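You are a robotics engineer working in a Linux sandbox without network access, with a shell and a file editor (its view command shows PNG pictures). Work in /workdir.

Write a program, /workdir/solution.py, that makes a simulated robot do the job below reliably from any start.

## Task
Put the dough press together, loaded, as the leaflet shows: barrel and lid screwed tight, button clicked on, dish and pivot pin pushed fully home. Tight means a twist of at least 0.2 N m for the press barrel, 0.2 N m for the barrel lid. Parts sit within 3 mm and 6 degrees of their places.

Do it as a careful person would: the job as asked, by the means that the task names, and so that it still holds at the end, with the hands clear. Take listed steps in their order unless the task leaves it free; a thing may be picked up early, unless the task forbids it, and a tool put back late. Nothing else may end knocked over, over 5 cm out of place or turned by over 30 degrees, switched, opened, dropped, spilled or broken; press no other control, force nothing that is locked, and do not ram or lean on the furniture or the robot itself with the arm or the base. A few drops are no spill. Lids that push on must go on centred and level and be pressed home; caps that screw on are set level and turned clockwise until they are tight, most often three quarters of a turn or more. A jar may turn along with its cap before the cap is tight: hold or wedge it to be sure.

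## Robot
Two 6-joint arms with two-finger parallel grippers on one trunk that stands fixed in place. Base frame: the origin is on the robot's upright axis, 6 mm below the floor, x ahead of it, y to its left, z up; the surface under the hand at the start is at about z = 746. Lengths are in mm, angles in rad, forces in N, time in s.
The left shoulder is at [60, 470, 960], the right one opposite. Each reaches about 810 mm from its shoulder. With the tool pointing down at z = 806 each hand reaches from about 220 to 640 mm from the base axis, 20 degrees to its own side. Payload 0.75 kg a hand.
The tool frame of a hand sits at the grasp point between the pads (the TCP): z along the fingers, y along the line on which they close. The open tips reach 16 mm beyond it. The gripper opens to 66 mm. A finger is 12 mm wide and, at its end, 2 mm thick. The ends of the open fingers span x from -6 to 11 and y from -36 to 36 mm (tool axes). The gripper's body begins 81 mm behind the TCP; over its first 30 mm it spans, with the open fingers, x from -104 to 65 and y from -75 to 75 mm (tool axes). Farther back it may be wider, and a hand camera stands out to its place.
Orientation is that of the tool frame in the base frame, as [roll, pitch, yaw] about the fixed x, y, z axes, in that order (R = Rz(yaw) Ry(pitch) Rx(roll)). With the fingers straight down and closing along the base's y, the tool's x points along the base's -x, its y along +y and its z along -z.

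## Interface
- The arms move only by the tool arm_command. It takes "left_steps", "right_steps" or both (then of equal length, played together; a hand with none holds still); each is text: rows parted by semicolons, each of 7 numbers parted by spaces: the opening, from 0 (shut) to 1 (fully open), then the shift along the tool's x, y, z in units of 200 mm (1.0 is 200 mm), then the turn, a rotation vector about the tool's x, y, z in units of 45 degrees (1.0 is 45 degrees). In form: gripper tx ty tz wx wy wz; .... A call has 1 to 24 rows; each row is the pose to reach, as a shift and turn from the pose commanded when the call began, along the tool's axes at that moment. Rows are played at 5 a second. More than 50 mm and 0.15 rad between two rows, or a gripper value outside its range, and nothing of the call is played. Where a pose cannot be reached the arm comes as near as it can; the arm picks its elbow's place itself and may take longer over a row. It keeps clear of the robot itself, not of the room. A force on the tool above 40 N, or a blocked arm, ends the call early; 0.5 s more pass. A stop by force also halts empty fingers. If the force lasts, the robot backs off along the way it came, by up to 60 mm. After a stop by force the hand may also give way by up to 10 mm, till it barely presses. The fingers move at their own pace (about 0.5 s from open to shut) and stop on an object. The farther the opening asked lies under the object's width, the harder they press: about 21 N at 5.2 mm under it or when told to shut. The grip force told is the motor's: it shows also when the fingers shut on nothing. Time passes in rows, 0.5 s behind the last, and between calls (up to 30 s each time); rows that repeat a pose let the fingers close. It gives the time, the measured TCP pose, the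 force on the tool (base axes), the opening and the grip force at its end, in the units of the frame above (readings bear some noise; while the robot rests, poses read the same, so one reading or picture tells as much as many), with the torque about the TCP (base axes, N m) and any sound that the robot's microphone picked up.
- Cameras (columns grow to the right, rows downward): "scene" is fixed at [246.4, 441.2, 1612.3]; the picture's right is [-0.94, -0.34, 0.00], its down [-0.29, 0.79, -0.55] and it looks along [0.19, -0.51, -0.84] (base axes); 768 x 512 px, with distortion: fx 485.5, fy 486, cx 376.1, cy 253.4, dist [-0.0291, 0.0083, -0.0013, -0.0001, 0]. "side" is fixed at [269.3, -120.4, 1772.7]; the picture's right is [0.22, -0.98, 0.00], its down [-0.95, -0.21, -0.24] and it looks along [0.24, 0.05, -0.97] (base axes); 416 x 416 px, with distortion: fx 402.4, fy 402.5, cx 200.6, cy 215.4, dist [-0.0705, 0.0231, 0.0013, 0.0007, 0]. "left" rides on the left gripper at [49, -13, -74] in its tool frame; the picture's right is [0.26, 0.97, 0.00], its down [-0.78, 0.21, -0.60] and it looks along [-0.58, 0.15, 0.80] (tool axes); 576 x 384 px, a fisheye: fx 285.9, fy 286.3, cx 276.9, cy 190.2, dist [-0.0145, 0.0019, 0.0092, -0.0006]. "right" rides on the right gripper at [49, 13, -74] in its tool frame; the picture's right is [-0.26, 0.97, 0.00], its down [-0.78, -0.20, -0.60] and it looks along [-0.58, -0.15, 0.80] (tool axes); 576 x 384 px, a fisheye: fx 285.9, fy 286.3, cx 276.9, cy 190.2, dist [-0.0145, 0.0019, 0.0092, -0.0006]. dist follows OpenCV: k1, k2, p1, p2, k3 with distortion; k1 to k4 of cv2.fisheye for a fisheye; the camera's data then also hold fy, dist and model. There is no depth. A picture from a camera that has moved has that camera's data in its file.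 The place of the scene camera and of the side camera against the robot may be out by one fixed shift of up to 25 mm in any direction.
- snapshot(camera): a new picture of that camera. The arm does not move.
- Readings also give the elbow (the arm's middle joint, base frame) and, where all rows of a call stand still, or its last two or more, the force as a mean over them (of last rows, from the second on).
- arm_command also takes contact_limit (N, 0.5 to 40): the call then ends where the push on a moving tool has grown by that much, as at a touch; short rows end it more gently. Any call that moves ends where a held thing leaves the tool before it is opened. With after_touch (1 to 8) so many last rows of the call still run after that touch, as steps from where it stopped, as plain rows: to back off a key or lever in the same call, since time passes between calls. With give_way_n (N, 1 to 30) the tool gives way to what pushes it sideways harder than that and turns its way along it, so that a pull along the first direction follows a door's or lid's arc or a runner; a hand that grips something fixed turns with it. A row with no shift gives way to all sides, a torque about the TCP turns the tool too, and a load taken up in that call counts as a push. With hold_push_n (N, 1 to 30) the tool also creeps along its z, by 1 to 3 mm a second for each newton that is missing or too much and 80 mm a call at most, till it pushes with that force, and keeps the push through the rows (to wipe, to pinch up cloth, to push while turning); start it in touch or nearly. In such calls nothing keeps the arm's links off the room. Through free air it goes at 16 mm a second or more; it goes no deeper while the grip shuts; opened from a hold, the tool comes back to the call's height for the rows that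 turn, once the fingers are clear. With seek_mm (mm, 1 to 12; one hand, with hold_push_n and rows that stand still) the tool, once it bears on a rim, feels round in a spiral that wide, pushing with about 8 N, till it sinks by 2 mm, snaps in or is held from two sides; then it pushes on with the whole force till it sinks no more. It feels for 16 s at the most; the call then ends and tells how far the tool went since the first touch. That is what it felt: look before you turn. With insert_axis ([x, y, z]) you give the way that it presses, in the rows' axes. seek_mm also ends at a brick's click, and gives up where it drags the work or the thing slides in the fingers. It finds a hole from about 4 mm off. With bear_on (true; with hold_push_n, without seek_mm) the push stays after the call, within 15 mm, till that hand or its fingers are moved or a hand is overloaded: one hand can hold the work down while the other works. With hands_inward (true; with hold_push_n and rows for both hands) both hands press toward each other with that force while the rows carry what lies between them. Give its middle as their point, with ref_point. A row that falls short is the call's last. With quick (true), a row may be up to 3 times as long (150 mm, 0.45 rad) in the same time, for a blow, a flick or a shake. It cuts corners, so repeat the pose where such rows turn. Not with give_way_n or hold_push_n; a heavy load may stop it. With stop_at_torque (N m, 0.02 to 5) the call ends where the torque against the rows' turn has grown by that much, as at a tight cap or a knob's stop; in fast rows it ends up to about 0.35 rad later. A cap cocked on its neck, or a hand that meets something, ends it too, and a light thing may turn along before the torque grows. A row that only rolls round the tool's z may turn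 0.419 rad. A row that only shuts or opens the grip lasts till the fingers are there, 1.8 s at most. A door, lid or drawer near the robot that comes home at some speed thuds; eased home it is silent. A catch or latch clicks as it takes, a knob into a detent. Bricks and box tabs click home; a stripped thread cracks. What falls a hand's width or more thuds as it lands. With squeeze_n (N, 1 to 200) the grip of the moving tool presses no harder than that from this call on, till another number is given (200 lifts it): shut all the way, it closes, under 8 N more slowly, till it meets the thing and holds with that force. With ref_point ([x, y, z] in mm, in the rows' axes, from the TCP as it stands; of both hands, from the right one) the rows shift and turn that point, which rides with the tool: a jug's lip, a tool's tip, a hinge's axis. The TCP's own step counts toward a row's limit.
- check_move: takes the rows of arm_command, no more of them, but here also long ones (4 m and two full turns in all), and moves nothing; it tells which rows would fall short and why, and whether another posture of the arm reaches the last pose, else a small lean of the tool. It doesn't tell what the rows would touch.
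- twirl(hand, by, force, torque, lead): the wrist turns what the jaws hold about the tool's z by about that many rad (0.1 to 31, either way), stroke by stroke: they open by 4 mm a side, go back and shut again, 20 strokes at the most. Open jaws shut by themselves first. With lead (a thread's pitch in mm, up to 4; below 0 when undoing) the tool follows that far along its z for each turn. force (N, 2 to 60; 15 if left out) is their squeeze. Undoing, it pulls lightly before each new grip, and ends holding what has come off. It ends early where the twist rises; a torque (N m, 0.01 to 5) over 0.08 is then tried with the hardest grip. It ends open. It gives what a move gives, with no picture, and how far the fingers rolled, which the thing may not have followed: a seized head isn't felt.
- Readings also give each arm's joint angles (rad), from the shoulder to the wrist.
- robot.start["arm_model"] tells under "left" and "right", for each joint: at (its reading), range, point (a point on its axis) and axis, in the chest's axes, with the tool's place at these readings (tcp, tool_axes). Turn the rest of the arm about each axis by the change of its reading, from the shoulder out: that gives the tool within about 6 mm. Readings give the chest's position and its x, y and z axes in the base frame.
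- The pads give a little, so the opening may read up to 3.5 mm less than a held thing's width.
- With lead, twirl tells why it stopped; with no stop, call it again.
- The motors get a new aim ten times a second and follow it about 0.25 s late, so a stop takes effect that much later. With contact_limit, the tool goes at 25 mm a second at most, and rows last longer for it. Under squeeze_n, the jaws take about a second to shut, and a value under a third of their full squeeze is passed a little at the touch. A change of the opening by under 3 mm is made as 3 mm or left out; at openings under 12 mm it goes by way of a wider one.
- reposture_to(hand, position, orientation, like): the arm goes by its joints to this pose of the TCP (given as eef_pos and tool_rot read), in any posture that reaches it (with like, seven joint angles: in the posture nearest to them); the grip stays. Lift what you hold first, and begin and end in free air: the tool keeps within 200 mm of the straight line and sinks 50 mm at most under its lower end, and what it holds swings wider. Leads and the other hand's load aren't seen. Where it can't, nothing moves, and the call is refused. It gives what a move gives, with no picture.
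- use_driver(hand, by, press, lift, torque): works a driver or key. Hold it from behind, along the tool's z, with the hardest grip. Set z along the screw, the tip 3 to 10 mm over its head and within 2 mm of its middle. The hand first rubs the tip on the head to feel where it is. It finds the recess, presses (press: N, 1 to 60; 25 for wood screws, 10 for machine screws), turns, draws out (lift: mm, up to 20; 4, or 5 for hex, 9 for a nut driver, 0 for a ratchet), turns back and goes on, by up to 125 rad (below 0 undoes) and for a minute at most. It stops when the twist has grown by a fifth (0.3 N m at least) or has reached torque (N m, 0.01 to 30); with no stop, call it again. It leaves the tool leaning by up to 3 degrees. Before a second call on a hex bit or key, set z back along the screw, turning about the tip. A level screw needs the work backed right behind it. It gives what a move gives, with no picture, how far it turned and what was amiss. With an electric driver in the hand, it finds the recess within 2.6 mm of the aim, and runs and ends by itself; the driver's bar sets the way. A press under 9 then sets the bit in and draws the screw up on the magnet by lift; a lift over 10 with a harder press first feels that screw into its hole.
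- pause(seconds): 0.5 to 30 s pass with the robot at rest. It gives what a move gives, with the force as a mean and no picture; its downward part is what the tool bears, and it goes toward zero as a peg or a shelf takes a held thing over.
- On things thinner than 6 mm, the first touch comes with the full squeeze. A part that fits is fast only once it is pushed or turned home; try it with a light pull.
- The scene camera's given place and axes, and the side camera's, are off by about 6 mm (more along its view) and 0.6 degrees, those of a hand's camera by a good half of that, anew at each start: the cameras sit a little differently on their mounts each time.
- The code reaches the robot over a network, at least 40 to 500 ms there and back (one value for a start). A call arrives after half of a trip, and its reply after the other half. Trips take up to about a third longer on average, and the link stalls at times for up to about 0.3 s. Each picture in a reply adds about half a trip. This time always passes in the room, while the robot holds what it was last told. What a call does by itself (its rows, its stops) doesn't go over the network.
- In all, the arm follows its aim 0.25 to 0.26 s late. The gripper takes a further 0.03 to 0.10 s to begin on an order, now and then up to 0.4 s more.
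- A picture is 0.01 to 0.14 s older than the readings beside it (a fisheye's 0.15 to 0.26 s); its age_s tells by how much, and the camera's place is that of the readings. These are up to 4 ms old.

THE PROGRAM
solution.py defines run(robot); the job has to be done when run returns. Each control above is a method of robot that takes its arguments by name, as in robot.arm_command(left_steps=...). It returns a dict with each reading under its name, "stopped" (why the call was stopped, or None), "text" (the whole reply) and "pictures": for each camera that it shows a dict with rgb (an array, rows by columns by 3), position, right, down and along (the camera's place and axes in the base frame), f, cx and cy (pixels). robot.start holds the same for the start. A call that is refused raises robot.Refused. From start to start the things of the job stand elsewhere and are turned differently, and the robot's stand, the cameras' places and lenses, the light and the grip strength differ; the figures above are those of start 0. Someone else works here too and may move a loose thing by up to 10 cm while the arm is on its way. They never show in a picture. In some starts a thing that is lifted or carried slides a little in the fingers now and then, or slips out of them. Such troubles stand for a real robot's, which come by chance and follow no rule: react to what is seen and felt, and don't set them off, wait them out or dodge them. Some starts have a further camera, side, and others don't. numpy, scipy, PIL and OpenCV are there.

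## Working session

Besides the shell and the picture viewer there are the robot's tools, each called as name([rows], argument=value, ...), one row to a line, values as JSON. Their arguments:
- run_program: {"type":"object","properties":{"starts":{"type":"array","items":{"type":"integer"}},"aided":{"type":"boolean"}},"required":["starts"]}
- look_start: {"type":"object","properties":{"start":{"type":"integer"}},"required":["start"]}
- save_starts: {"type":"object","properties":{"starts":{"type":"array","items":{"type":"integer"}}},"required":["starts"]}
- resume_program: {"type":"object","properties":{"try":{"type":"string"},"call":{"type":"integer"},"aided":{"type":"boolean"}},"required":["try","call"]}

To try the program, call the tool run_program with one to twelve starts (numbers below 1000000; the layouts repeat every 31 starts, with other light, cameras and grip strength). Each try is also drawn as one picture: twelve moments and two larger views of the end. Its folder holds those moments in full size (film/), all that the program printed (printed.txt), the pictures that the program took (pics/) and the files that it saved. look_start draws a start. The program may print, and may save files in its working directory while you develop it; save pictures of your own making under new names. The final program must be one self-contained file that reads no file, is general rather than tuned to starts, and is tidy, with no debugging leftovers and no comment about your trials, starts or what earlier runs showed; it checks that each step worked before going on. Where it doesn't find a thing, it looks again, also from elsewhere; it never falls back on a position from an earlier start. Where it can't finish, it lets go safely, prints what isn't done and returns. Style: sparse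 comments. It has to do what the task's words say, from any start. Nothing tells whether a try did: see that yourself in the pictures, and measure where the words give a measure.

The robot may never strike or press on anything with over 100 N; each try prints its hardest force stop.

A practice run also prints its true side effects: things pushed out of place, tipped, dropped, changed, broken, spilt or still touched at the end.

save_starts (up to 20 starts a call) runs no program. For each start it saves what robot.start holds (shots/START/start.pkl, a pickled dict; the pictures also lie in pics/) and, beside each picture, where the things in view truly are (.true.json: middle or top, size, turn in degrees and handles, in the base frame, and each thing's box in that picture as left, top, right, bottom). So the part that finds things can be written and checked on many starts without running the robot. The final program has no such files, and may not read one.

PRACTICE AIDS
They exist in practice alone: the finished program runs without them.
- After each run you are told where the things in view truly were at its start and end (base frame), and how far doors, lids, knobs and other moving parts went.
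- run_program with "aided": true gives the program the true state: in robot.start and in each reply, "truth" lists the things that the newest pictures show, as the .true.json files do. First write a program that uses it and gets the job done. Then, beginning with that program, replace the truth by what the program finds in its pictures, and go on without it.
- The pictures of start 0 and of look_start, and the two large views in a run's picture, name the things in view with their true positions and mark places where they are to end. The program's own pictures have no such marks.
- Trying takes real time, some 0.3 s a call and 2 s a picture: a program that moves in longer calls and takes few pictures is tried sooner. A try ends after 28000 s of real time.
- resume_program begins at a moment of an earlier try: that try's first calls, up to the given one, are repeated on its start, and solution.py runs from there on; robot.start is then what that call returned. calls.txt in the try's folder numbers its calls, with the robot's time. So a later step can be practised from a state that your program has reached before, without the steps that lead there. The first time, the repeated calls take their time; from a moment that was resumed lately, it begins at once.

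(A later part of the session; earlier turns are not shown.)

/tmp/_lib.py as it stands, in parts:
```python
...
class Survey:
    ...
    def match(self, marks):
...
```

```bash
cd /workdir && SC=1.3 COLS=2 python3 tools/show.py 067_start127:590,596,599,601; cat src/g_parts.py
```

```text
# ---------------------------------------------------------------- the things

def pinches(point, azimuths, tilts, depth=0):
    """Grasps with the pads at the point, or depth mm past it, as the tool's poses in the part's frame."""
    return [aimed(point, rad(azimuth), rad(tilt)) @ shift(z=depth) @ inv(PAD) for azimuth in azimuths for tilt in tilts]


class Thing:
    """rests are its poses on the table, the usual one first; twins are the turns that leave it the same.

    It can be lifted by its grasps, and slid by its drags.
    """

    def __init__(self, name, shape, rests=(np.eye(4),), twins=(np.eye(4),), width=0., grasps=(), drags=(), squeeze=200, weight=0):
        self.name, self.shape, self.rests, self.twins, self.weight = name, shape, rests, twins, weight
        self.width, self.grasps, self.drags, self.squeeze, self.opening = width, grasps, drags, squeeze, min(OPEN, width + 18)
        eyes = np.array([(1, 1, 1), (-1, -1, 1), (1, -1, -1), (-1, 1, -1)]) * 900.
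        points = np.concatenate([edge[0] for solid in shape for eye in eyes for edge in solid.edges(eye, 12)])
        self.points = points[np.unique((points / 4).round(), axis=0, return_index=True)[1]]
        self.middle = (points.min(0) + points.max(0)) / 2
        self.radius = norm(points - self.middle, axis=1).max()

    def gap(self, pose, points, limit=60.):
        local = (points - pose[:3, 3]) @ pose[:3, :3]
        local = local[norm(local - self.middle, axis=1) < self.radius + limit]
        return min(limit, *(solid.gap(local).min() for solid in self.shape)) if len(local) else limit

    def fills(self, width):
        return -(10 if self.squeeze < 10 else 5) < width - self.width < 4

    def spins_at(self, pose):
        return self.twins is SPINS and abs(pose[2, 2]) > .9


FLIP = rx(np.pi)
SPINS = rz(rad(np.arange(0, 360, 15)))
TILTS = (0, 12, 22, 32, 42, 50, -15, -30)

# The stand's origin lies on the table under the ring, with the column towards +x.
PIVOT = shift(72.3, 0, 193.5)
STAND = Thing('stand', [
    Box('red', (-60, 105), (-75, 65), (3.7, 13), 1), Box('red', (56.8, 89.8), (-12.95, 12.95), (13, 175.4), 1),
    Box('red', (58.5, 90.1), (7, 13.4), (175.4, 205.8)), Box('red', (58.5, 90.1), (-7, -13.4), (175.4, 205.8)),
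    Box('red', (81, 91.3), (-7, 7), (175.4, 204.2)), Box('red', (30, 56.8), (-10.9, 10.9), (44.7, 61)),
    Tube('red', 32, (50.3, 61.2), 20), Tube('steel', 24.35, (61.2, 69.1), 19.75),
    Box('red', (-34, -31), (-71, 42), (13, 16.5)), Box('red', (31, 34), (-71, 42), (13, 16.5)),
    Box('red', (-31, 31), (36.8, 42.3), (13, 21.5)),
    *(Placed(Holes(3.7), PIVOT @ shift(y=-13.4 * side) @ rx(side * np.pi / 2)) for side in (-1, 1))])

DISH_RIMS = [Rim('white', (27.6, 56.6), 7.9, 17, 1, 0), Rim('white', (24.9, 53.9), 5.2, 17, -1, 0),
             Rim('grey', (26.3, 55.3), 6.9, 1, 1, -1)]
DISH = Thing('dish', DISH_RIMS + [Hull(np.concatenate([edge[0] for rim in DISH_RIMS[::2] for edge in rim.edges(None, 6)]))],
             twins=SPINS[::12], width=55, grasps=pinches((0, -40, 11), (90, 270), (0, 12, 22, 32, -15, -30)),
             drags=[shift(z=11 + abs(roll) / 5) @ ry(rad(roll)) @ grasp for roll in (-7, 7, -13, 13) for y in (-44, 0)
                    for grasp in pinches((0, y, 0), (90, 270), TILTS[:4])])
DIE = Thing('die', [Tube('grey', 23.8, (3.8, 14.4), bevel=.6), Tube('grey', 19, (0, 3.8)),
                    Placed(Holes(1.15, np.concatenate([circle(max(1, 6 * i), 5.75 * i) for i in range(4)])), shift(z=14.4))],
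            twins=SPINS, width=47.6, grasps=pinches((0, 0, 12), [0], TILTS), weight=.7)
BARREL_GRASPS = pinches((0, 0, 9), [0], (-35, -45, -55, -65, 35, 45, 55), 12)
BARREL = Thing('barrel', [Tube('gold', 28.45, (-38, 38), 25.1, .5)],
               [shift(z=28.7) @ ry(np.pi / 2), shift(z=38), shift(z=38) @ FLIP], SPINS, 57,
               BARREL_GRASPS + [FLIP @ grasp for grasp in BARREL_GRASPS],
               [end @ rz(rad(roll)) @ grasp for end, roll, z in itertools.product((np.eye(4), FLIP), (0, 5, 10), (-29, 0, 29))
                for grasp in pinches((0, 0, z), [0], range(-140, -30, 10), -3.5)], weight=3.7)
DOUGH = Thing('dough', [Tube('green', 21.7, (4.5, 36.2)), Tube('green', 17.6, (40, 40.2)), Tube('green', 17.6, (0, .2))],
              twins=SPINS, width=43.4, grasps=pinches((0, 0, 33), [0], TILTS), squeeze=4)
PLUNGER = Thing('plunger', [Tube('white', 24.7, (0, 7.2), bevel=.6), Tube('grey', 6, (7.2, 57), bevel=1.5)],
                twins=SPINS, width=12, grasps=pinches((0, 0, 36), [0], TILTS))
LID = Thing('lid', [Tube('gold', 28.8, (5.2, 19), 6.6, 1), Tube('gold', 24, (0, 5.2), 6.6)],
            twins=SPINS, width=57.2, grasps=pinches((0, 0, 14), [0], TILTS), weight=2)
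BUTTON = Thing('button', [Tube('black', 13.85, (0, 16.3), bevel=.8)],
               twins=SPINS, width=27.7, grasps=pinches((0, 0, 10), [0], TILTS))
LEVER_HOLE = shift(88.2)
LEVER = Thing('lever', [Box('red', (-24.2, 96.2), (-6.1, 6.1), (-7.85, 7.85), .6), Ball('black', 13.95, (-81.5, 0, 0)),
                        Placed(Tube('grey', 5.5, (-69, -24.2)), ry(np.pi / 2)),
                        *(Placed(Holes(3.45), LEVER_HOLE @ shift(y=-6.1 * side) @ rx(side * np.pi / 2)) for side in (-1, 1))],
              [shift(z=11) @ ry(rad(2.2))], width=12.2, grasps=pinches((12, 0, 1), (0, 180), TILTS + (-42,)),
              drags=[rx(rad(roll)) @ grasp for roll in (0, -13, 13, -24, 24) for x in (-15, 50, 86)
                     for grasp in pinches((x, 0, 2 + abs(roll) / 6), (0, 180), TILTS[:6])], weight=2.3)
PIN = Thing('pin', placed([Tube('black', 9.75, (-25.5, -8.4), bevel=.8), Tube('grey', 3, (-8.4, 25.6), bevel=1)], ry(np.pi / 2)),
            [shift(z=9.75)], rx(rad([0, -12, 12, -24, 24])), 19.5, pinches((-17, 0, 0), (0, 180), TILTS))
CRADLE = Thing('cradle', [Box('wood', (-32.4, 27.8), (-25.2, 25.2), (0, 3)),
                          *(Box('wood', (7.9, 21.7), (3.4 * side, 25.2 * side), (3, 15.4)) for side in (-1, 1))])
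IN_CRADLE, ON_SAUCER = shift(z=14.4), shift(z=5)
SAUCER = Thing('saucer', [Tube('white', 45, (9, 13), 36), Tube('white', 36, (0, 5))])
LEAFLET = Thing('leaflet', [Placed(Box('white', (0, 3), (-210, 210), (0, 280)), ry(rad(20)))])
LANE = Thing('dish lane', [Box('none', (-30, 30), (-160, -75), (0, 20))])
COLUMN = Thing('column', STAND.shape[1:5])
FINGERS = Thing('fingers', [Tube('none', 30, (-60, -50)), Tube('none', 14, (6, 16))])
HAND = Thing('hand', [Box('none', *ends) for ends in PALM] + finger_solids(30))
```

View /workdir/v/m.png

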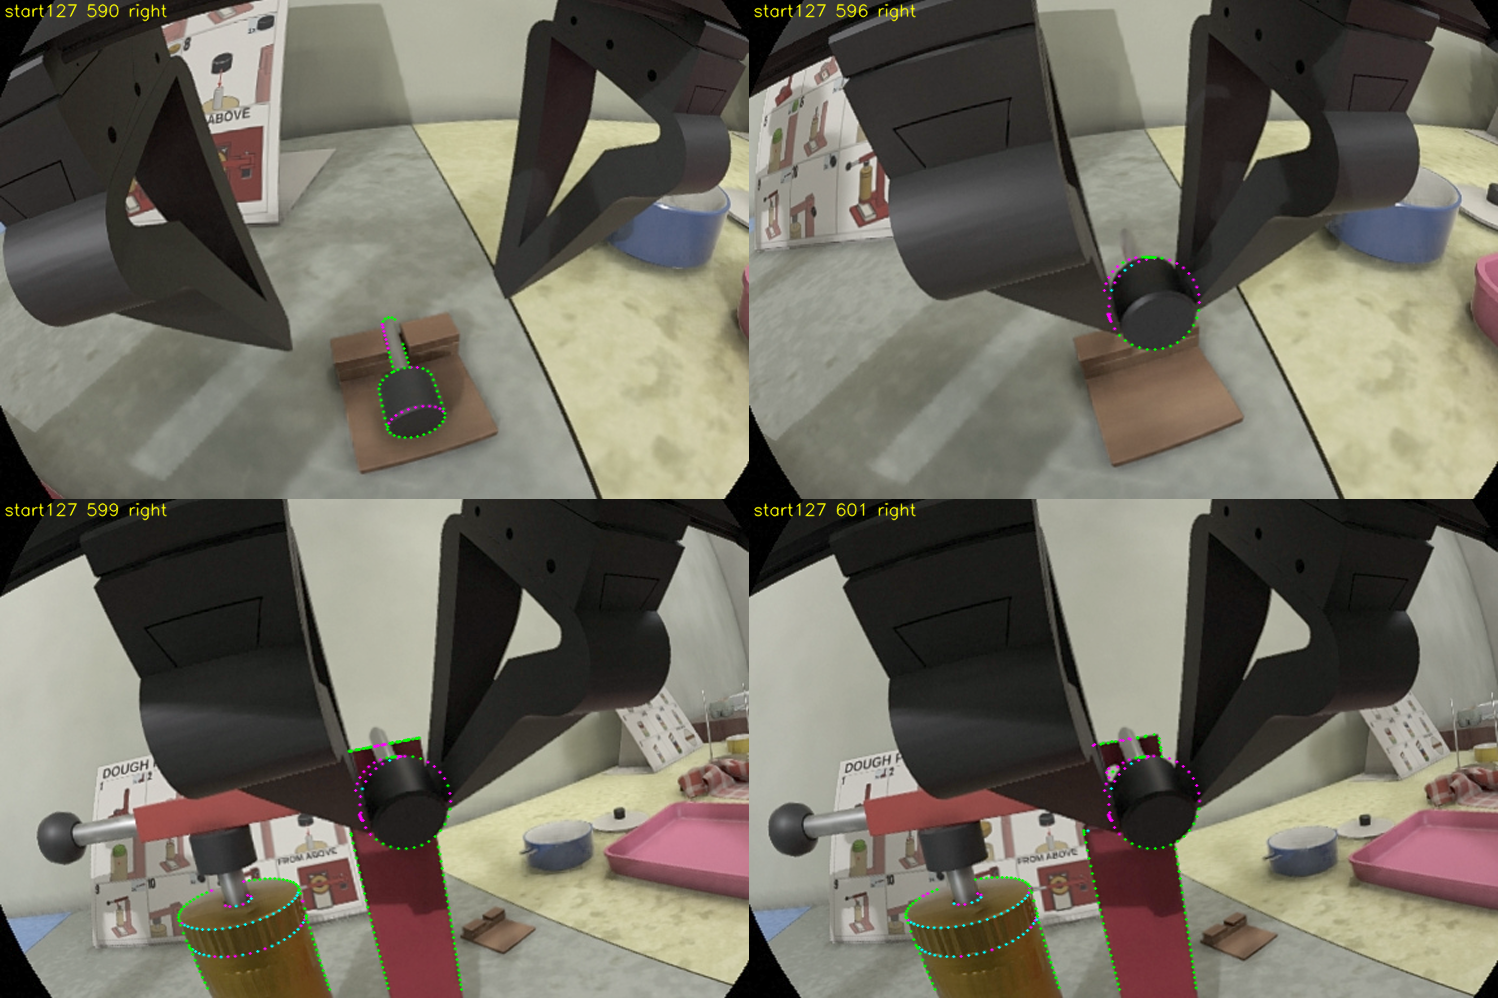

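```bash
cd /workdir && cat > dev/helds.py <<'E'
import glob,re,sys,numpy as np,collections
sc=collections.defaultdict(list)
for f in sorted(glob.glob('runs/0[56]*/out.txt')):
    if int(f[5:8])<52: continue
    for l in open(f):
        m=re.match(r'(\d+)\s+held (\w+) score ([\d.]+) ([-\d.]+) n (\d+) moved \[(.*?)\] \[(.*?)\]',l)
        if m:
            t,r=(np.array(m[i].split(),float) for i in (6,7)); sc[m[2]].append(float(m[3]))
            if np.linalg.norm(t)>4.5 or np.linalg.norm(r)>4 or float(m[3])<.55: print(f[5:-8],l.strip())
for k,v in sc.items(): print(k,len(v),np.percentile(v,[0,1,5,25,50,90]).round(2))
E
python3 dev/helds.py | cut -c1-150 | tail -90
```

```text
052_start53 244   held die score 0.94 0.71 n 318 moved [-1.56 -0.07  4.75] [-0.01 -0.54  3.28]
054_start42 443   held button score 0.51 0.33 n 41 moved [-0.38  0.04  0.94] [ 0.   -0.54 -0.01]
054_start45 158   held dish score 0.54 0.42 n 170 moved [-0.    0.05 -0.03] [ 0.   -0.03 -0.04]
054_start47 135   held dish score 0.52 0.38 n 168 moved [ 1.1  -0.07 -0.5 ] [-0.28  0.02  0.11]
054_start48 137   held dish score 0.51 0.37 n 166 moved [-1.21  0.25  1.84] [-0.15 -0.7  -0.23]
054_start49 350   held plunger score 0.81 0.53 n 112 moved [-3.64  0.22 -3.35] [ 0.12 -1.14 -0.31]
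054_start49 379   held lid score 0.49 0.31 n 104 moved [ 0.01 -0.01  0.01] [-0. -0.  0.]
054_start49 381   held lid score 0.54 0.32 n 111 moved [ 0.01 -0.01  0.01] [-0. -0.  0.]
054_start50 615   held lever score 0.93 0.66 n 230 moved [ 2.6  -0.11 -4.04] [0.39 0.13 0.19]
054_start52 636   held lever score 0.95 0.70 n 182 moved [ 2.9  0.1 -3.5] [-0.11 -0.34 -0.07]
054_start56 206   held dish score 0.50 0.36 n 163 moved [-0.88 -0.21  1.06] [-0.14 -0.34 -0.72]
054_start56 317   held barrel score 0.90 0.59 n 351 moved [1.48 0.09 4.61] [0.01 1.58 0.29]
054_start56 693   held lever score 0.76 0.53 n 151 moved [-2.32 -0.08  4.77] [0.11 0.71 0.12]
055_start60 134   held plunger score 0.79 0.52 n 91 moved [-4.19 -0.19 -4.42] [-0.11 -0.46  0.14]
055_start61 87   held dish score 0.49 0.37 n 115 moved [0.01 0.03 0.  ] [-0.    0.02  0.03]
055_start61 132   held dish score 0.54 0.42 n 181 moved [-1.22 -0.21  0.59] [ 0.23 -0.51  0.23]
055_start61 135   held dish score 0.74 0.54 n 242 moved [0.05 0.05 0.32] [-0.    4.1  -0.23]
055_start61 342   held lid score 0.83 0.60 n 123 moved [-5.01  0.02  1.79] [-0.03 -0.16 -0.11]
055_start62 327   held dough score 0.90 0.59 n 152 moved [-5.17 -0.08 -3.92] [ 0.19 -0.76  1.  ]
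055_start62 382   held lid score 0.51 0.35 n 113 moved [ 0.95 -0.03  1.  ] [-0.12  0.08  0.68]
055_start65 591   held lid score 0.50 0.33 n 114 moved [ 0.01 -0.   -0.  ] [ 0.01 -0.01 -0.01]
055_start65 593   held lid score 0.51 0.34 n 112 moved [ 0.   -0.   -0.01] [ 0.01 -0.01 -0.01]
055_start69 168   held dish score 0.53 0.39 n 167 moved [-1.08 -0.12  0.29] [ 0.06 -0.28 -0.04]
055_start70 225   held dish score 0.53 0.42 n 168 moved [-1.52  0.1  -0.31] [-0.16 -0.34 -0.99]
056_start62 228   held dish score 0.54 0.45 n 179 moved [-0.   -0.01  0.  ] [0.   0.01 0.  ]
056_start62 230   held dish score 0.53 0.45 n 175 moved [-0.   -0.01  0.  ] [0.   0.01 0.  ]
056_start62 475   held lid score 0.43 0.31 n 91 moved [-1.82 -0.28  2.36] [-0.13  0.16  0.71]
056_start68 284   held dish score 0.51 0.44 n 171 moved [-0.02 -0.19  1.16] [ 0.05 -0.21 -0.47]
056_start71 200   held dish score 0.53 0.40 n 183 moved [-1.14 -0.17  0.49] [ 0.14 -0.18  0.44]
056_start72 60   held dish score 0.39 0.33 n 95 moved [-0.55  0.03 -0.6 ] [-0.04  0.44 -0.66]
056_start72 143   held dish score 0.52 0.44 n 178 moved [ 0.01  0.02 -0.02] [ 0.   -0.05 -0.03]
056_start72 145   held dish score 0.52 0.45 n 178 moved [-0.11 -0.01  0.18] [ 0.   -1.16 -0.12]
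056_start72 540   held lid score 0.53 0.34 n 110 moved [ 0.55 -0.13  0.88] [-0.02  1.45  0.12]
056_start72 700   held lever score 0.66 0.42 n 179 moved [0.52 0.04 0.96] [-0.03  3.92 -0.81]
056_start72 785   held lever score 0.48 0.35 n 147 moved [-0.    0.01 -0.  ] [ 0.   -0.   -0.01]
056_start73 533   held button score 0.47 0.31 n 39 moved [ 0.61 -0.1   0.37] [-0.   -0.38  0.01]
056_start75 90   held dish score 0.47 0.35 n 108 moved [-1.82 -0.2   0.71] [0.09 0.73 0.41]
056_start75 207   held dish score 0.52 0.37 n 167 moved [-0.03 -0.07 -0.02] [ 0.   -0.02  0.04]
056_start75 375   held dough score 0.86 0.51 n 133 moved [-4.52 -0.13 -2.07] [-0.04 -0.77 -0.9 ]
056_start80 427   held lid score 0.58 0.37 n 91 moved [ 4.16 -0.01  2.86] [ 0.   -0.95 -0.18]
056_start93 271   held dish score 0.51 0.43 n 165 moved [0.06 0.02 0.01] [-0.01 -0.   -0.04]
056_start93 273   held dish score 0.53 0.46 n 172 moved [ 0.32 -0.06 -0.41] [ 0.   -1.09 -0.06]
056_start93 681   held lever score 0.97 0.70 n 189 moved [ 1.43  0.09 -5.41] [-0.2  -0.63  0.36]
060_start79 75   held lid score 0.71 0.54 n 111 moved [-1.59 -0.08 -5.88] [ 0.08 -0.59 -0.  ]
060_start79 160   held dish score 0.50 0.38 n 158 moved [-0.13  0.74 -0.16] [-0.35  0.33  0.44]
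060_start85 118   held dish score 0.54 0.39 n 168 moved [-0.02  0.05 -0.01] [ 0.02 -0.01 -0.05]
060_start87 119   held dish score 0.47 0.33 n 145 moved [-0.92 -0.08  0.1 ] [-0.16 -0.45 -0.13]
060_start88 235   held die score 0.94 0.69 n 331 moved [-0.23  0.04  1.13] [ 0.02 -0.22 -4.31]
060_start92 87   held dish score 0.47 0.36 n 106 moved [-0.13 -0.2   2.38] [-0.01  1.07 -0.43]
061_start101 178   held dish score 0.51 0.42 n 168 moved [-0.49 -0.09 -0.18] [ 0.08 -0.15 -0.82]
061_start102 520   held lever score 0.89 0.57 n 145 moved [-1.35 -0.01  4.51] [ 0.   -0.21 -0.1 ]
061_start103 60   held dish score 0.47 0.38 n 102 moved [-0.52 -0.1   0.71] [-0.14  0.1  -0.19]
061_start104 460   held button score 0.42 0.30 n 35 moved [-0.58 -0.   -0.32] [ 0.01 -0.43 -0.01]
061_start94 199   held barrel score 0.88 0.62 n 296 moved [-1.01 -0.24 -4.93] [-0.3  -0.24 -1.55]
061_start95 158   held dish score 0.54 0.41 n 148 moved [-1.13 -0.22  0.09] [ 0.2  -0.38  0.09]
061_start95 243   held barrel score 0.95 0.67 n 258 moved [-0.14  0.03  6.75] [0.01 2.08 0.14]
061_start95 382   held plunger score 0.88 0.63 n 120 moved [ 3.76 -0.02  5.71] [ 0.01 -0.55 -0.65]
061_start99 289   held dish score 0.48 0.39 n 149 moved [-1.74  0.06  1.43] [ 0.25 -0.02  0.5 ]
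061_start99 343   held die score 0.92 0.70 n 320 moved [-0.43 -0.02  5.26] [-0.01  0.7   3.44]
062_start106 90   held dish score 0.48 0.38 n 108 moved [-1.01 -0.2   2.24] [0.11 1.06 0.25]
062_start106 432   held lid score 0.49 0.32 n 117 moved [-1.61 -0.36  0.47] [-0.06 -0.65  0.34]
062_start107 190   held die score 0.90 0.71 n 302 moved [-1.54 -0.08  4.71] [-0.   -1.8  -2.89]
062_start111 318   held plunger score 0.83 0.58 n 114 moved [3.71 0.02 6.75] [-0.01 -1.43  0.77]
062_start111 689   held lever score 0.57 0.44 n 69 moved [ 1.57  0.49 -1.75] [-0.05 -1.64 -4.23]
062_start111 776   held lever score 0.59 0.45 n 68 moved [ 0.68  0.45 -3.49] [-0.09 -1.61 -4.45]
062_start111 866   held lever score 0.52 0.44 n 58 moved [ 0.41  0.46 -3.68] [-0.06 -1.61 -4.36]
062_start113 232   held die score 0.91 0.69 n 309 moved [-0.78 -0.04  7.79] [-0.01 -1.25  3.55]
062_start113 256   held barrel score 0.98 0.65 n 311 moved [-4.34 -0.02 -2.39] [-0.01  1.38  0.35]
062_start117 467   held lever score 0.88 0.62 n 197 moved [-2.41 -0.71  4.8 ] [1.6  0.17 1.34]
067_start123 137   held dish score 0.43 0.32 n 99 moved [-0.73 -0.06  1.71] [-0.14  0.77 -0.8 ]
067_start123 183   held dish score 0.51 0.38 n 142 moved [-0.6  -0.12  0.53] [ 0.03 -0.4  -0.26]
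067_start124 449   held dough score 0.92 0.63 n 170 moved [-3.83 -0.08 -3.11] [ 0.21 -0.7   0.94]
067_start124 689   held lever score 0.95 0.68 n 177 moved [ 0.64  0.12 -4.48] [-0.12 -0.39  0.46]
067_start127 74   held button score 0.31 0.22 n 26 moved [ 3.57 -0.67 -3.35] [-0.03 -0.06  0.  ]
067_start127 354   held lid score 0.52 0.31 n 79 moved [ 1.14 -0.78 -5.95] [ 0.13 10.16 -0.01]
067_start127 596   held pin score 0.51 0.35 n 29 moved [  6.71   0.01 -11.46] [ 0.   31.33  0.  ]
067_start127 599   held pin score 0.43 0.26 n 24 moved [0.15 0.01 0.31] [0.   0.68 0.  ]
067_start127 601   held pin score 0.43 0.27 n 24 moved [0.29 0.   0.28] [0.   1.15 0.  ]
067_start128 153   held die score 0.91 0.67 n 307 moved [-0.5   0.04  1.49] [ 0.02  0.1  -7.33]
067_start129 199   held dish score 0.58 0.39 n 199 moved [ 1.31  0.58 -4.44] [-0.05  1.49 -0.37]
067_start129 202   held dish score 0.60 0.45 n 208 moved [-2.4  -0.04  4.34] [ 0.   -2.12  0.16]
lever 448 [0.45 0.54 0.62 0.76 0.88 0.96]
dish 312 [0.39 0.47 0.51 0.58 0.62 0.72]
barrel 466 [0.6  0.67 0.75 0.85 0.9  0.98]
plunger 350 [0.59 0.69 0.73 0.78 0.81 0.9 ]
die 333 [0.75 0.81 0.86 0.88 0.9  0.94]
dough 289 [0.81 0.85 0.87 0.9  0.93 0.96]
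lid 328 [0.43 0.5  0.57 0.71 0.8  0.9 ]
button 320 [0.31 0.54 0.73 0.78 0.81 0.87]
pin 295 [0.43 0.51 0.62 0.7  0.75 0.83]
```

```bash
cd /workdir && cat src/d_track.py; ls dev
```

```text
# ---------------------------------------------------------------- fitting shapes to pictures

def tint_of(name, colours):
    """How much the colours look like the tint; about 1 for a clear case."""
    r, g, b = colours[..., 0], colours[..., 1], colours[..., 2]
    total = r + g + b + 24
    red = 4 * (r - g - .7 * abs(g - b)) / total
    if name == 'red':
        return red
    if name == 'steel':
        return -red
    if name == 'gold':
        return 5 * (r - b) / total - 1.6 * np.maximum(red, 0) - 5 * np.maximum(g - r, 0) / total
    if name == 'wood':
        return 4 * (r - b) / total
    if name == 'green':
        return (6 * g - 4 * r - 2 * b) / total
    if name == 'white':
        return 1.5 * np.log(total) - 2 * abs(r - b) / total
    if name == 'black':
        return -np.log(total) - 3 * abs(r - b) / total
    if name == 'dotted':
        (a, b), (_, c) = (np.gradient(slope) for slope in np.gradient(np.log(total)))
        return .5 * np.log(cv2.GaussianBlur(np.maximum(a + c - 1.5 * np.hypot(a - c, 2 * b), 0), (0, 0), 2) + .002)
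    return -np.log(total)


class Picture:
    def __init__(self, data):
        self.data, self.size = data, np.array(data['rgb'].shape[1::-1])
        self.image = cv2.GaussianBlur(data['rgb'].astype(np.float32), (0, 0), .6)
        u, _, v = np.linalg.svd(np.c_[data['right'], data['down'], data['along']])
        self.pose = frame(u @ v, data['position'])
        self.focal, self.tints = data['f'], {}

    def project(self, points):
        """Pixels of points given in the camera's frame."""
        x, y, z, k = points[..., 0], points[..., 1], points[..., 2], self.data.get('dist', [0] * 5)
        if self.data.get('model') == 'fisheye':
            r = np.hypot(x, y) + 1e-9
            angle = np.minimum(np.arctan2(r, z), 1.6)
            s = angle ** 2
            scale = angle * (1 + s * (k[0] + s * (k[1] + s * (k[2] + s * k[3])))) / r
            a, b = x * scale, y * scale
        else:
            x, y = x / np.maximum(z, 1), y / np.maximum(z, 1)
            s = np.minimum(x * x + y * y, 2)
            scale = 1 + s * (k[0] + s * (k[1] + s * k[4]))
            a = x * scale + 2 * k[2] * x * y + k[3] * (s + 2 * x * x)
            b = y * scale + 2 * k[3] * x * y + k[2] * (s + 2 * y * y)
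        return np.stack([self.focal * a + self.data['cx'], self.data.get('fy', self.focal) * b + self.data['cy']], -1)

    def inside(self, pixels, margin=4):
        within = ((pixels > margin) & (pixels < self.size - 1 - margin)).all(-1)
        if self.data.get('model') == 'fisheye':
            within &= norm(pixels - [self.data['cx'], self.data['cy']], axis=-1) < 1.03 * self.focal - margin
        return within

    def colours(self, pixels):
        pixels = pixels.astype(np.float32)
        return cv2.remap(self.image, pixels[..., 0], pixels[..., 1], cv2.INTER_CUBIC, borderMode=cv2.BORDER_REPLICATE)

    def tint(self, name):
        if name not in self.tints:
            self.tints[name] = tint_of(name, self.image)
        return self.tints[name]

    def agreement(self, pixels, normals, kinds, reach):
        """For many outlines at once: how well the picture changes across each, judged reach pixels to either side."""
        total, worth = np.zeros(len(pixels)), 0
        for kind in set(kinds):
            rows, tint = kinds == kind, self.tint(kind)
            aside = normals[rows] * (min(reach, 1.8) if kind == 'hole' else reach)
            inner, outer = (cv2.remap(tint, (pixels[:, rows] + side * aside).astype(np.float32), None, cv2.INTER_LINEAR,
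                                      borderMode=cv2.BORDER_REPLICATE) for side in (-1, 1))
            change, weight = inner - outer, {'crease': .25, 'grey': .6}.get(kind, 1)
            change = abs(change) if weight < 1 else change
            total += weight * (np.maximum(change, -.1) / (abs(change) + .25) * self.inside(pixels[:, rows])).sum(1)
            worth += weight * rows.sum()
        return total / worth


def hidden(points, blockers, margin=-.8, tints=''):
    """Which points lie behind a blocker, or before one of their own tint; all in the camera's frame."""
    met = np.concatenate([np.full((1, len(points)), 99.)]
                         + [hits(shape, inv(pose)[:3, 3], points @ pose[:3, :3], margin) for shape, pose in blockers])
    nearest = np.array(['none'] + [solid.tint for shape, _ in blockers for solid in shape])[met.argmin(0)]
    return (met.min(0) < 1 - 3 / norm(points, axis=1)) | (nearest == tints)


class Outline:
    """The visible edge points of a shape at a pose in the camera's frame."""

    def __init__(self, picture, shape, pose, blockers=(), step=None):
        eye = inv(pose)[:3, 3]
        step = step or np.clip(norm(eye) / 60, 1.5, 3.1)
        found = [(*edge, np.full(len(edge[0]), i)) for i, solid in enumerate(shape) for edge in solid.edges(eye, step)]
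        points, along, away, owner = (np.concatenate(column) for column in zip(*found))
        rays = points - eye
        reach = norm(rays, axis=1)
        outward = unit(np.cross(rays, along))
        outward *= np.where((outward * away).sum(1) < 0, -1, 1)[:, None]
        tints = np.array([solid.tint for solid in shape] + ['none'])
        aside = outward * reach[:, None] * .004
        outer, inner = hits(shape, eye, rays + aside), hits(shape, eye, rays - aside)
        beyond = tints[np.where(np.isfinite(outer.min(0)), outer.argmin(0), -1)]
        alike = beyond == tints[owner]
        seam = alike & (outer.argmin(0) != inner.argmin(0))
        seam &= np.maximum(abs(outer.min(0) - 1), abs(inner.min(0) - 1)) * reach < 4
        pixels = picture.project(place(pose, points))
        tangent = picture.project(place(pose, points + along)) - pixels
        normal = unit(tangent[:, ::-1] * [1, -1])
        normal *= np.sign(((picture.project(place(pose, points + outward)) - pixels) * normal).sum(1))[:, None]
        keep = ~seam & (hits(shape, eye, rays, .35).min(0) > 1 - 1.2 / reach)
        keep &= norm(tangent, axis=1) > .12 * picture.focal / reach
        whole = keep.sum()
        keep &= picture.inside(pixels) & ~hidden(place(pose, points), blockers, tints=np.where(beyond == 'none', tints[owner], ''))
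        self.share, self.keep = keep.sum() / max(whole, 1), keep
        self.points, self.pixels, self.normal = points[keep], pixels[keep], normal[keep]
        self.kind, self.owner = np.where(alike, 'crease', tints[owner])[keep], owner[keep]

    def evidence(self, picture, reach):
        """Offsets along each normal, with the contrast and the edge's plausibility there."""
        offsets = np.arange(-reach - 2, reach + 2.1, .5)
        line = self.pixels[:, None] + self.normal[:, None] * offsets[None, :, None]
        tangent = (self.normal[:, ::-1] * [1, -1])[:, None] * np.where(self.kind == 'hole', .4, 1)[:, None, None]
        profile = sum(picture.colours(line + tangent * k) for k in (-1, 0, 1)) / 3
        contrast = norm(profile[:, 5:-3] - profile[:, 3:-5], axis=2)
        weight = contrast / (contrast + 8)
        for kind in set(self.kind):
            rows = self.kind == kind
            if kind in ('crease', 'grey'):
                weight[rows] *= .5
            else:
                tint = tint_of(kind, profile[rows])
                weight[rows] *= np.clip((tint[:, :-8] - tint[:, 8:]) / .4, 0, 1)
        return offsets[4:-4], contrast, weight

    def candidates(self, picture, reach):
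        offsets, contrast, weight = self.evidence(picture, reach)
        a, b, c = contrast[:, :-2], contrast[:, 1:-1], contrast[:, 2:]
        where = offsets[1:-1] + .25 * (a - c) / np.minimum(a - 2 * b + c, -1e-6)
        weight = np.where((b > a) & (b >= c) & (b > 2.5), weight[:, 1:-1], 0)
        best = np.argsort(-weight, axis=1)[:, :3]
        return np.take_along_axis(where, best, 1), np.take_along_axis(weight, best, 1)


FINE = ((6, 2.5), (4, 1.2), (3, .8))


class Guess:
    """A shape's likely pose in the camera's frame, with its spread (mm, degrees) about a basis fixed in the shape."""

    def __init__(self, shape, pose, spread, basis=np.eye(4), blockers=()):
        self.shape, self.pose, self.basis, self.blockers = shape, pose, basis, blockers
        self.spread = np.array(spread, float) * [1, 1, 1, 1.75, 1.75, 1.75]

    def moved(self, pose, amount):
        return pose @ self.basis @ twist(amount * TWIST_UNITS) @ inv(self.basis)


class Fit:
    """Moves a shape till its edges lie on the picture's.

    info weighs a twist of the result; score is the share of edge points that found their edge.
    """

    def __init__(self, picture, guess, start=None, stages=FINE):
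        prior = np.diag(1 / guess.spread ** 2)
        self.pose, self.info = guess.pose if start is None else start, prior * 0
        self.score = self.merit = self.count = 0
        for reach, width in stages:
            self.outline = line = Outline(picture, guess.shape, self.pose, guess.blockers)
            if len(line.points) < 12:
                return
            where, weight = line.candidates(picture, reach)
            rows = np.arange(len(where))

            def offset(T):
                return ((picture.project(place(T, line.points)) - line.pixels) * line.normal).sum(1)

            slope = np.array([offset(guess.moved(self.pose, d * .01)) * 100 for d in np.eye(6)]).T
            for _ in range(5):
                miss = where - offset(self.pose)[:, None]
                trust = weight / (1 + (miss / width) ** 2) ** 2
                self.miss, self.trust = miss[rows, trust.argmax(1)], trust.max(1)
                self.info = slope.T @ (slope * self.trust[:, None]) / width ** 2
                drift = untwist(inv(guess.pose @ guess.basis) @ self.pose @ guess.basis) / TWIST_UNITS
                pull = slope.T @ (self.trust * self.miss) / width ** 2 - prior @ drift
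                self.pose = guess.moved(self.pose, np.linalg.solve(self.info + prior, pull))
        good = (abs(self.miss) < 1.2) & (self.trust > .08)
        worth = np.where(line.kind == 'crease', .3, 1)
        self.count, self.score = good.sum(), good @ worth / worth.sum()
        self.merit = (worth * np.sqrt(self.trust)).sum() / (worth.sum() + 10)


def search(picture, guess, tries=1500):
    """Draws poses from the guess, narrows in on those whose outline suits the picture, and fits the best."""
    random, leaders, width, best = np.random.default_rng(0), np.zeros((1, 6)), 1.2 * guess.spread, guess.pose
    for stage in range(5):
        line = Outline(picture, guess.shape, best, guess.blockers)
        if len(line.points) < 12:
            break
        some = random.permutation(len(line.points))[:160]
        amounts = leaders[random.integers(len(leaders), size=tries)] + random.normal(size=(tries, 6)) * width
        amounts[:len(leaders)] = leaders
        turns = Rotation.from_rotvec(amounts[:, 3:] / 100).as_matrix()
        points = place(inv(guess.basis), line.points[some]) @ turns.transpose(0, 2, 1) + amounts[:, None, :3]
        pixels = picture.project(place(guess.pose @ guess.basis, points).astype(np.float32))
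        scale = picture.focal / norm(best[:3, 3]) * norm(np.r_[width[:3], width[3:] / 100 * points.std((0, 1)).max()])
        scores = picture.agreement(pixels, line.normal[some], line.kind[some], np.clip(scale / 5, 1.3, 9))
        scores -= .002 * ((amounts / guess.spread) ** 2).sum(1)
        order = np.argsort(-scores)
        leaders, ranked = amounts[order[:25]], pixels[order[:25]]
        best, width, tries = guess.moved(guess.pose, leaders[0]), width * .45, 700
        if scale < 2.5:
            break
    starts = [best]
    if stage:
        apart = np.flatnonzero(norm(ranked - ranked[0], axis=2).mean(1) > 2.5)
        starts += [guess.moved(guess.pose, leaders[i]) for i in apart[:1]]
    return max((Fit(picture, guess, start) for start in starts), key=lambda fit: fit.merit)
__pycache__
body.py
buttons.py
catches.py
dent.py
dough.py
doughs.py
doughs2.py
e1.py
e2.py
e3.py
edge0.py
fake.py
finals.py
fit_err.py
fit_finger.py
fit_parts.py
fit_stand.py
fric.py
gold.py
helds.py
holds.py
knocks.py
leaf.pkl
lev.py
levers.py
lifts.py
map_goal.py
movers.py
old_shapes.py
payload.py
pins.py
plan_all.py
r60.py
refit.py
reseen.py
resurvey.py
roll.py
sag.py
selfhit.py
shifted.py
stand0.pkl
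stiff.py
sv.py
t1.py
t2.py
t3.py
t_asm.py
t_body.py
t_but.py
t_detect.py
t_fault.py
t_id.py
t_leaf.py
t_parts.py
t_run.py
t_search.py
t_survey.py
unwrap.py
vis0.py
vis_seat.py
x.py
```

```bash
cd /workdir && grep -n "held \|mount" runs/067_start127/out.txt | cut -c1-140; cat dev/refit.py | head -40; cat src/c_hand.py src/f_calibration.py src/y_debug.py
```

```text
1:1 mount True
2:2 mount True
217:59   held plunger score 0.81 0.54 n 84 moved [ 0.4   0.08 -0.63] [-0.24 -0.16  0.  ]
232:74   held button score 0.31 0.22 n 26 moved [ 3.57 -0.67 -3.35] [-0.03 -0.06  0.  ]
298:118   held dish score 0.56 0.41 n 186 moved [-0.44 -0.01  1.03] [-0.04 -0.33  0.41]
301:121   held dish score 0.67 0.48 n 224 moved [ 0.01 -0.   -0.  ] [-0.   -0.01 -0.02]
304:123   held dish score 0.69 0.49 n 231 moved [ 0.   -0.01  0.  ] [-0.    0.   -0.01]
340:151   held die score 0.93 0.65 n 318 moved [-0.75  0.11 -0.3 ] [ 0.08 -0.24  0.28]
343:154   held die score 0.93 0.70 n 320 moved [-0.02  0.01 -0.01] [-0. -0. -0.]
346:156   held die score 0.91 0.69 n 312 moved [-0.    0.   -0.01] [-0. -0. -0.]
373:173   held barrel score 0.89 0.62 n 282 moved [0.31 0.09 0.26] [ 0.03  0.05 -0.01]
376:176   held barrel score 0.89 0.57 n 286 moved [ 0.01 -0.02 -0.02] [-0.02  0.01 -0.02]
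379:178   held barrel score 0.89 0.56 n 286 moved [ 0.01  0.   -0.02] [-0.01  0.01 -0.01]
422:204   held barrel score 0.82 0.59 n 322 moved [-0.89  0.11 -1.46] [-0.01 -0.46 -0.39]
425:207   held barrel score 0.74 0.48 n 289 moved [ 0.07  0.   -0.04] [-0.01  0.02 -0.02]
428:209   held barrel score 0.71 0.48 n 263 moved [ 0.04  0.   -0.04] [-0.01  0.03 -0.02]
518:277 STOP stopped in row 18 (left hand): the torque grew by the amount asked; the commanded pose is now the measured one
540:299   held dough score 0.96 0.66 n 169 moved [ 0.49 -0.19 -0.2 ] [-0.12 -0.58  1.15]
543:302   held dough score 0.89 0.57 n 150 moved [ 0.04 -0.01  0.  ] [0.   0.02 0.  ]
546:304   held dough score 0.93 0.60 n 160 moved [ 0.12 -0.02 -0.23] [0.01 0.39 0.01]
582:324   held plunger score 0.78 0.54 n 80 moved [ 0.29  0.07 -0.83] [-0.23 -0.11 -0.  ]
585:327   held plunger score 0.85 0.55 n 92 moved [ 0.01  0.01 -0.  ] [-0.01  0.01 -0.  ]
588:329   held plunger score 0.82 0.55 n 87 moved [0.01 0.01 0.  ] [-0.01  0.01 -0.  ]
632:354   held lid score 0.52 0.31 n 79 moved [ 1.14 -0.78 -5.95] [ 0.13 10.16 -0.01]
647:369   held lid score 0.83 0.54 n 128 moved [-1.25  0.14 -1.25] [-0.24 -0.49 -0.  ]
650:372   held lid score 0.79 0.52 n 113 moved [ 0.01 -0.01  0.03] [0.   0.01 0.  ]
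653:374   held lid score 0.77 0.52 n 107 moved [ 0.01 -0.01  0.03] [-0.    0.01  0.  ]
758:446 STOP stopped in row 19 (left hand): the torque grew by the amount asked; the commanded pose is now the measured one
780:467   held button score 0.82 0.63 n 63 moved [1.92 0.05 2.44] [-0.08 -0.81  0.11]
783:470   held button score 0.80 0.58 n 63 moved [0.01 0.   0.  ] [-0. -0.  0.]
786:472   held button score 0.80 0.59 n 61 moved [ 0. -0.  0.] [-0. -0.  0.]
902:562   held lever score 0.96 0.67 n 171 moved [-0.23  0.17 -1.21] [-0.1  -0.07  0.24]
905:565   held lever score 0.79 0.50 n 126 moved [ 0.    0.   -0.01] [ 0.01  0.   -0.01]
908:567   held lever score 0.78 0.48 n 119 moved [ 0.   -0.   -0.01] [ 0.01  0.   -0.  ]
963:596   held pin score 0.51 0.35 n 29 moved [  6.71   0.01 -11.46] [ 0.   31.33  0.  ]
966:599   held pin score 0.43 0.26 n 24 moved [0.15 0.01 0.31] [0.   0.68 0.  ]
969:601   held pin score 0.43 0.27 n 24 moved [0.29 0.   0.28] [0.   1.15 0.  ]
"""refit.py GLOBS thing : replays the in-hand fits of logged runs with the current find_held"""
import sys,re; sys.path.insert(0,'/workdir/tools')
from L import *
b=Bench(FakeRobot(0)); A={'left':b.left,'right':b.right}; thing={t.name:t for t in NAMES}[sys.argv[2]]
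ALL=[];ims=[];labs=[]
for d in sorted(sum((glob.glob('/workdir/runs/'+g) for g in sys.argv[1].split(',')),[])):
    run=d.split('/')[-1]; S={l[2]:l for l in shots(run)}; new=True
    for l in open(d+'/out.txt'):
        if re.match(r'\d+ grip \w+ 0 ',l): new=True
        m=re.match(r'(\d+) +held (\w+) score (\S+) (\S+) n (\d+) moved \[(.*?)\] \[(.*?)\]',l)
        if not m or m[2]!=thing.name or int(m[1]) not in S: continue
        s=S[int(m[1])]; a=A[s[1]]; a.q,a.width,a.mount,a.held=s[4],s[5],s[6],thing
        if new:
            ch=twist(np.r_[np.array(m[6].split(),float),rad(np.array(m[7].split(),float))])
            a.hold=PAD@inv(ch)@inv(PAD)@a.mount@s[8][0]['pose']; a.grasp=inv(a.hold)
        v=View.__new__(View); v.bench,v.arm,v.q,v.picture,v.fits=b,a,a.q,P(s),[]; v.hand=[(finger_solids(a.width),inv(a.mount))]
        st=a.camera()@(s[8][1]['pose']@shift(1,1,0) if len(s[8])>1 else inv(s[7])@true_poses(s[9])[STAND]); order=list(SEATS)
        b.poses=lambda without=(): {STAND:st,**{o:st@SEATS[o] for o in order[:order.index(thing)]*(len(s[8])>1 or thing in (LEVER,PIN))}}
        old=a.hold; v.find_held(*[.4]*new); c=untwist(inv(PAD)@a.hold@inv(old)@PAD); c[3:]=deg(c[3:]); f=v.fits[-1]
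        ALL.append(np.r_[new,c,f['score']])
        if abs(c[3:]).max()>(2.5 if new else 1.5) or abs(c[:3]).max()>(5 if new else 2) or f['score']<.55:
            print(run,m[1],'first' if new else 'again','tilt',round(deg(np.arctan2(a.grasp[2,0],-a.grasp[2,2]))),'x',round(a.grasp[0,0]),'%.2f'%f['score'],c.round(1),'w',a.width,np.array(MERITS[-2:]).ravel())
            import show; ims.append(show.pic(s[:8]+([f],),.8)); labs.append(run+' '+m[1])
        new=False
ALL=np.array(ALL)
for k in (1,0): print('first' if k else 'again',(ALL[:,0]==k).sum(),ALL[ALL[:,0]==k,1:].mean(0),ALL[ALL[:,0]==k,1:].std(0))
if ims: mont(ims[:9],3,'/workdir/v/m.png',1.,labs[:9])
# ---------------------------------------------------------------- the hand

# Cross-sections of a finger in the tool frame: z, x from, x to, y from, y to (y beyond its pad).
FINGER = np.array([(16, -1.1, 8.3, 0, 2.5), (-25, -15.7, 17, 3.8, 19.7), (-54, -27, 27, 7, 28), (-81, -27, 27, 7, 30)])
FINGER_EDGES = [((-1.8, .06, 14), (-23.9, 6.1, -48), (-1, 0, 0)), ((.8, -.13, 16), (6.4, -.13, 16), (0, 0, 1)),
                ((7.51, 4.67, -28), (10.04, 6.13, -41.5), (-1, 0, 0)), ((11.6, 6.47, -44.3), (17.9, 7.4, -51.1), (-1, 0, 0)),
                ((4, 7.52, -55.44), (16, 7.52, -55.44), (0, 0, 1)), ((9.17, 3.74, 13), (16.92, 19.66, -25), (1, 1, 0))]
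PALM = [((-25, 30), (-75, 75), (-105, -81)), ((-110, -25), (-25, 25), (-145, -81)),
        ((30, 65), (-28, 28), (-100, -70)), ((-33, 33), (-30, 30), (-220, -105))]
OPEN = 66.
PAD = shift(3.6, 0, 11)


def finger_sections(opening, side, heights):
    x0, x1, y0, y1 = (np.interp(-np.array(heights), -FINGER[:, 0], FINGER[:, i]) for i in range(1, 5))
    return np.concatenate([np.c_[x, side * (y + opening / 2), heights] for x in (x0, (x0 + x1) / 2, x1) for y in (y0, y1)])


def finger_edges(opening):
    return [Wire('dark', *((np.array(ends) + [0, opening / 2, 0]) * [1, side, 1]), np.array(away) * [1, side, 1])
            for *ends, away in FINGER_EDGES for side in (-1, 1)]


@functools.lru_cache(64)
def finger_solids(opening):
    return [Hull(finger_sections(opening, side, (16, -25, -54, -68))) for side in (-1, 1)]


def box_points(ends, pitch=20):
    grid = np.array(list(itertools.product(*(np.linspace(a, b, 2 + int((b - a) / pitch)) for a, b in ends))))
    return grid[((grid == grid.min(0)) | (grid == grid.max(0))).any(1)]


PALM_POINTS = np.concatenate([box_points(ends) for ends in PALM])


@functools.lru_cache(64)
def finger_points(opening, tips=True):
    heights = (16, 8, 0, -10, -22, -36, -52, -66)[0 if tips else 3:]
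    return np.concatenate([finger_sections(opening, side, heights) for side in (-1, 1)])
# ---------------------------------------------------------------- calibration

def find_mount(arm, picture):
    """Places the hand camera against the fingers, whose edges show in its picture."""
    guess = Guess(finger_edges(arm.width), inv(arm.mount), (3, 3, 3, 1, 1, 1))
    fit = Fit(picture, guess, stages=((45, 30), (30, 15), (22, 11), (12, 5)) + FINE)
    if fit.score > .6:
        arm.mount = inv(fit.pose)
    return fit.score > .6


class Calibration:
    """A Kalman filter over both arms' errors and the stand's x, y, z and heading."""

    def __init__(self, arms, stand):
        one_arm = np.r_[2, 2, 2, 5, 5, 5, .1, .2, 1.5, 1.5, 1.5, 1, 1.5, .4, .4, .4]
        self.arms, self.state = arms, np.r_[np.zeros(32), stand[:3, 3], 100 * heading(stand)]
        self.covariance = np.diag(np.r_[one_arm, one_arm, 25, 25, 15, 10] ** 2)

    def stand(self, state=None):
        x, y, z, yaw = (self.state if state is None else state)[32:]
        return shift(x, y, z) @ rz(yaw / 100)

    def disturb(self, spread, turn, motion=np.eye(4)):
        moved = motion @ self.stand()
        self.state[[32, 33, 35]] = moved[0, 3], moved[1, 3], 100 * heading(moved)
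        self.covariance[[32, 33, 35], [32, 33, 35]] += spread ** 2, spread ** 2, (100 * turn) ** 2

    def update(self, arm, fit):
        """Takes in the stand's pose as the arm's camera sees it now, unless that is far too unlikely."""
        own = np.arange(16) + 16 * self.arms.index(arm)
        used, seen = np.r_[own, 32:36], inv(fit.pose)
        eye = shift(*seen[:3, 3])

        def miss(state):
            return untwist(seen @ inv(arm.tool(errors=state[own]) @ arm.mount) @ self.stand(state)) / TWIST_UNITS

        carry = np.array([untwist(eye @ twist(d * TWIST_UNITS * .01) @ inv(eye)) * 100 / TWIST_UNITS for d in np.eye(6)]).T
        noise = 6 * inv(fit.info + np.eye(6) * 1e-4) + carry @ np.diag([.6, .6, .6, .15, .15, .15]) ** 2 @ carry.T
        state = self.state
        for _ in range(3):
            here, slope = miss(state), np.zeros((6, 36))
            for i in used:
                slope[:, i] = (miss(state + np.eye(36)[i] * .01) - here) * 100
            weight = inv(slope @ self.covariance @ slope.T + noise)
            surprise = slope @ (state - self.state) - here
            gain = self.covariance @ slope.T @ weight
            state = self.state + gain @ surprise
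        self.surprise = surprise @ weight @ surprise  #D
        if surprise @ weight @ surprise > 150:
            return False
        self.state, self.covariance = state, (np.eye(36) - gain @ slope) @ self.covariance
        for i, each in enumerate(self.arms):
            each.errors = state[16 * i:16 * i + 16]
        return True
import pickle, time
LOG = []
np.set_printoptions(precision=2, suppress=True, linewidth=200)
OUT = []
MERITS = []
TRUTH = {}


def save_log():
    pictures = [l for l in LOG if l[0] == 'snap']
    for l in pictures:
        if not isinstance(l[3]['rgb'], bytes):
            l[3]['rgb'] = cv2.imencode('.jpg', l[3]['rgb'], [cv2.IMWRITE_JPEG_QUALITY, 97, cv2.IMWRITE_JPEG_SAMPLING_FACTOR, 0x111111])[1].tobytes()
    pickle.dump(LOG, open('log.pkl', 'wb'))


def sound(reply):
    return ' '.join(l for l in reply['text'].split('\n') if not l.startswith(('left', 'right', 'chest', 't:', 'stops so')))


def note(*words):
    if OUT:
        print(CALLS[0], *(f'{w:.2f}' if isinstance(w, float) else w for w in words), file=OUT[0], flush=True)


CALLS = [0]


def where(e):
    import traceback
    return '>'.join(f.name for f in traceback.extract_tb(e.__traceback__)[1:])


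class Counting:
    def __init__(self, robot):
        self.robot, self.start, self.Refused = robot, robot.start, robot.Refused
        self.keep(robot.start)
        OUT.append(open('out.txt', 'w'))

    def keep(self, reply):
        TRUTH.update({t['name']: t for t in reply.get('truth', [])})
        return reply

    def __getattr__(self, name):
        def call(**words):
            CALLS[0] += 1
            return self.keep(getattr(self.robot, name)(**words))
        return call


def record(fit):
    o = fit.outline
    good = (abs(fit.miss) < 1.2) & (fit.trust > .08) if hasattr(fit, 'miss') and len(fit.miss) == len(o.pixels) else np.zeros(len(o.pixels), bool)
    return dict(pixels=o.pixels.astype(np.float32), crease=o.kind == 'crease', good=good, pose=fit.pose, score=fit.score)


NAMES = {STAND: 'dough press stand', DISH: 'catch dish', DIE: 'noodle die', BARREL: 'press barrel', DOUGH: 'dough roll', PLUNGER: 'plunger', LID: 'barrel lid',
         BUTTON: 'thrust button', LEVER: 'press lever', PIN: 'pivot pin', CRADLE: 'pin cradle', SAUCER: 'dough saucer', LEAFLET: 'leaflet'}


def true_poses(truth):
    z = truth['dough press stand']['foot_top_z'][0]
    out = {}
    for thing, name in NAMES.items():
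        t = truth.get('pivot pin' if thing is CRADLE else name)
        if t:
            ground = shift(*t['centre'][:2], z) @ rz(rad(t['yaw']))
            extra = {STAND: shift(-22.5, 5), PIN: rz(np.pi / 2), CRADLE: rz(np.pi / 2), DOUGH: shift(z=5), LEAFLET: rz(np.pi / 2) @ shift(-96)}.get(thing, np.eye(4))
            out[thing] = ground @ extra @ (IN_CRADLE if thing is PIN else thing.rests[0])
    return out


def tell(*things):
    if 'dough press stand' in TRUTH:
        S = true_poses(TRUTH)[STAND]
        for thing in [t for t in things if NAMES[t] in TRUTH]:
            t = TRUTH[NAMES[thing]]
            if thing is STAND:
                note('TRUE stand', S[:3, 3], t['yaw'], 'tilt', t['tilt'])
            else:
                note('TRUE', thing.name, place(inv(S), t['centre']).round(1), 'yaw', round(deg(wrap(rad(t['yaw']) - heading(S)))), 'tilt', t['tilt'], np.array(t['foot_top_z']) - S[2, 3])
```

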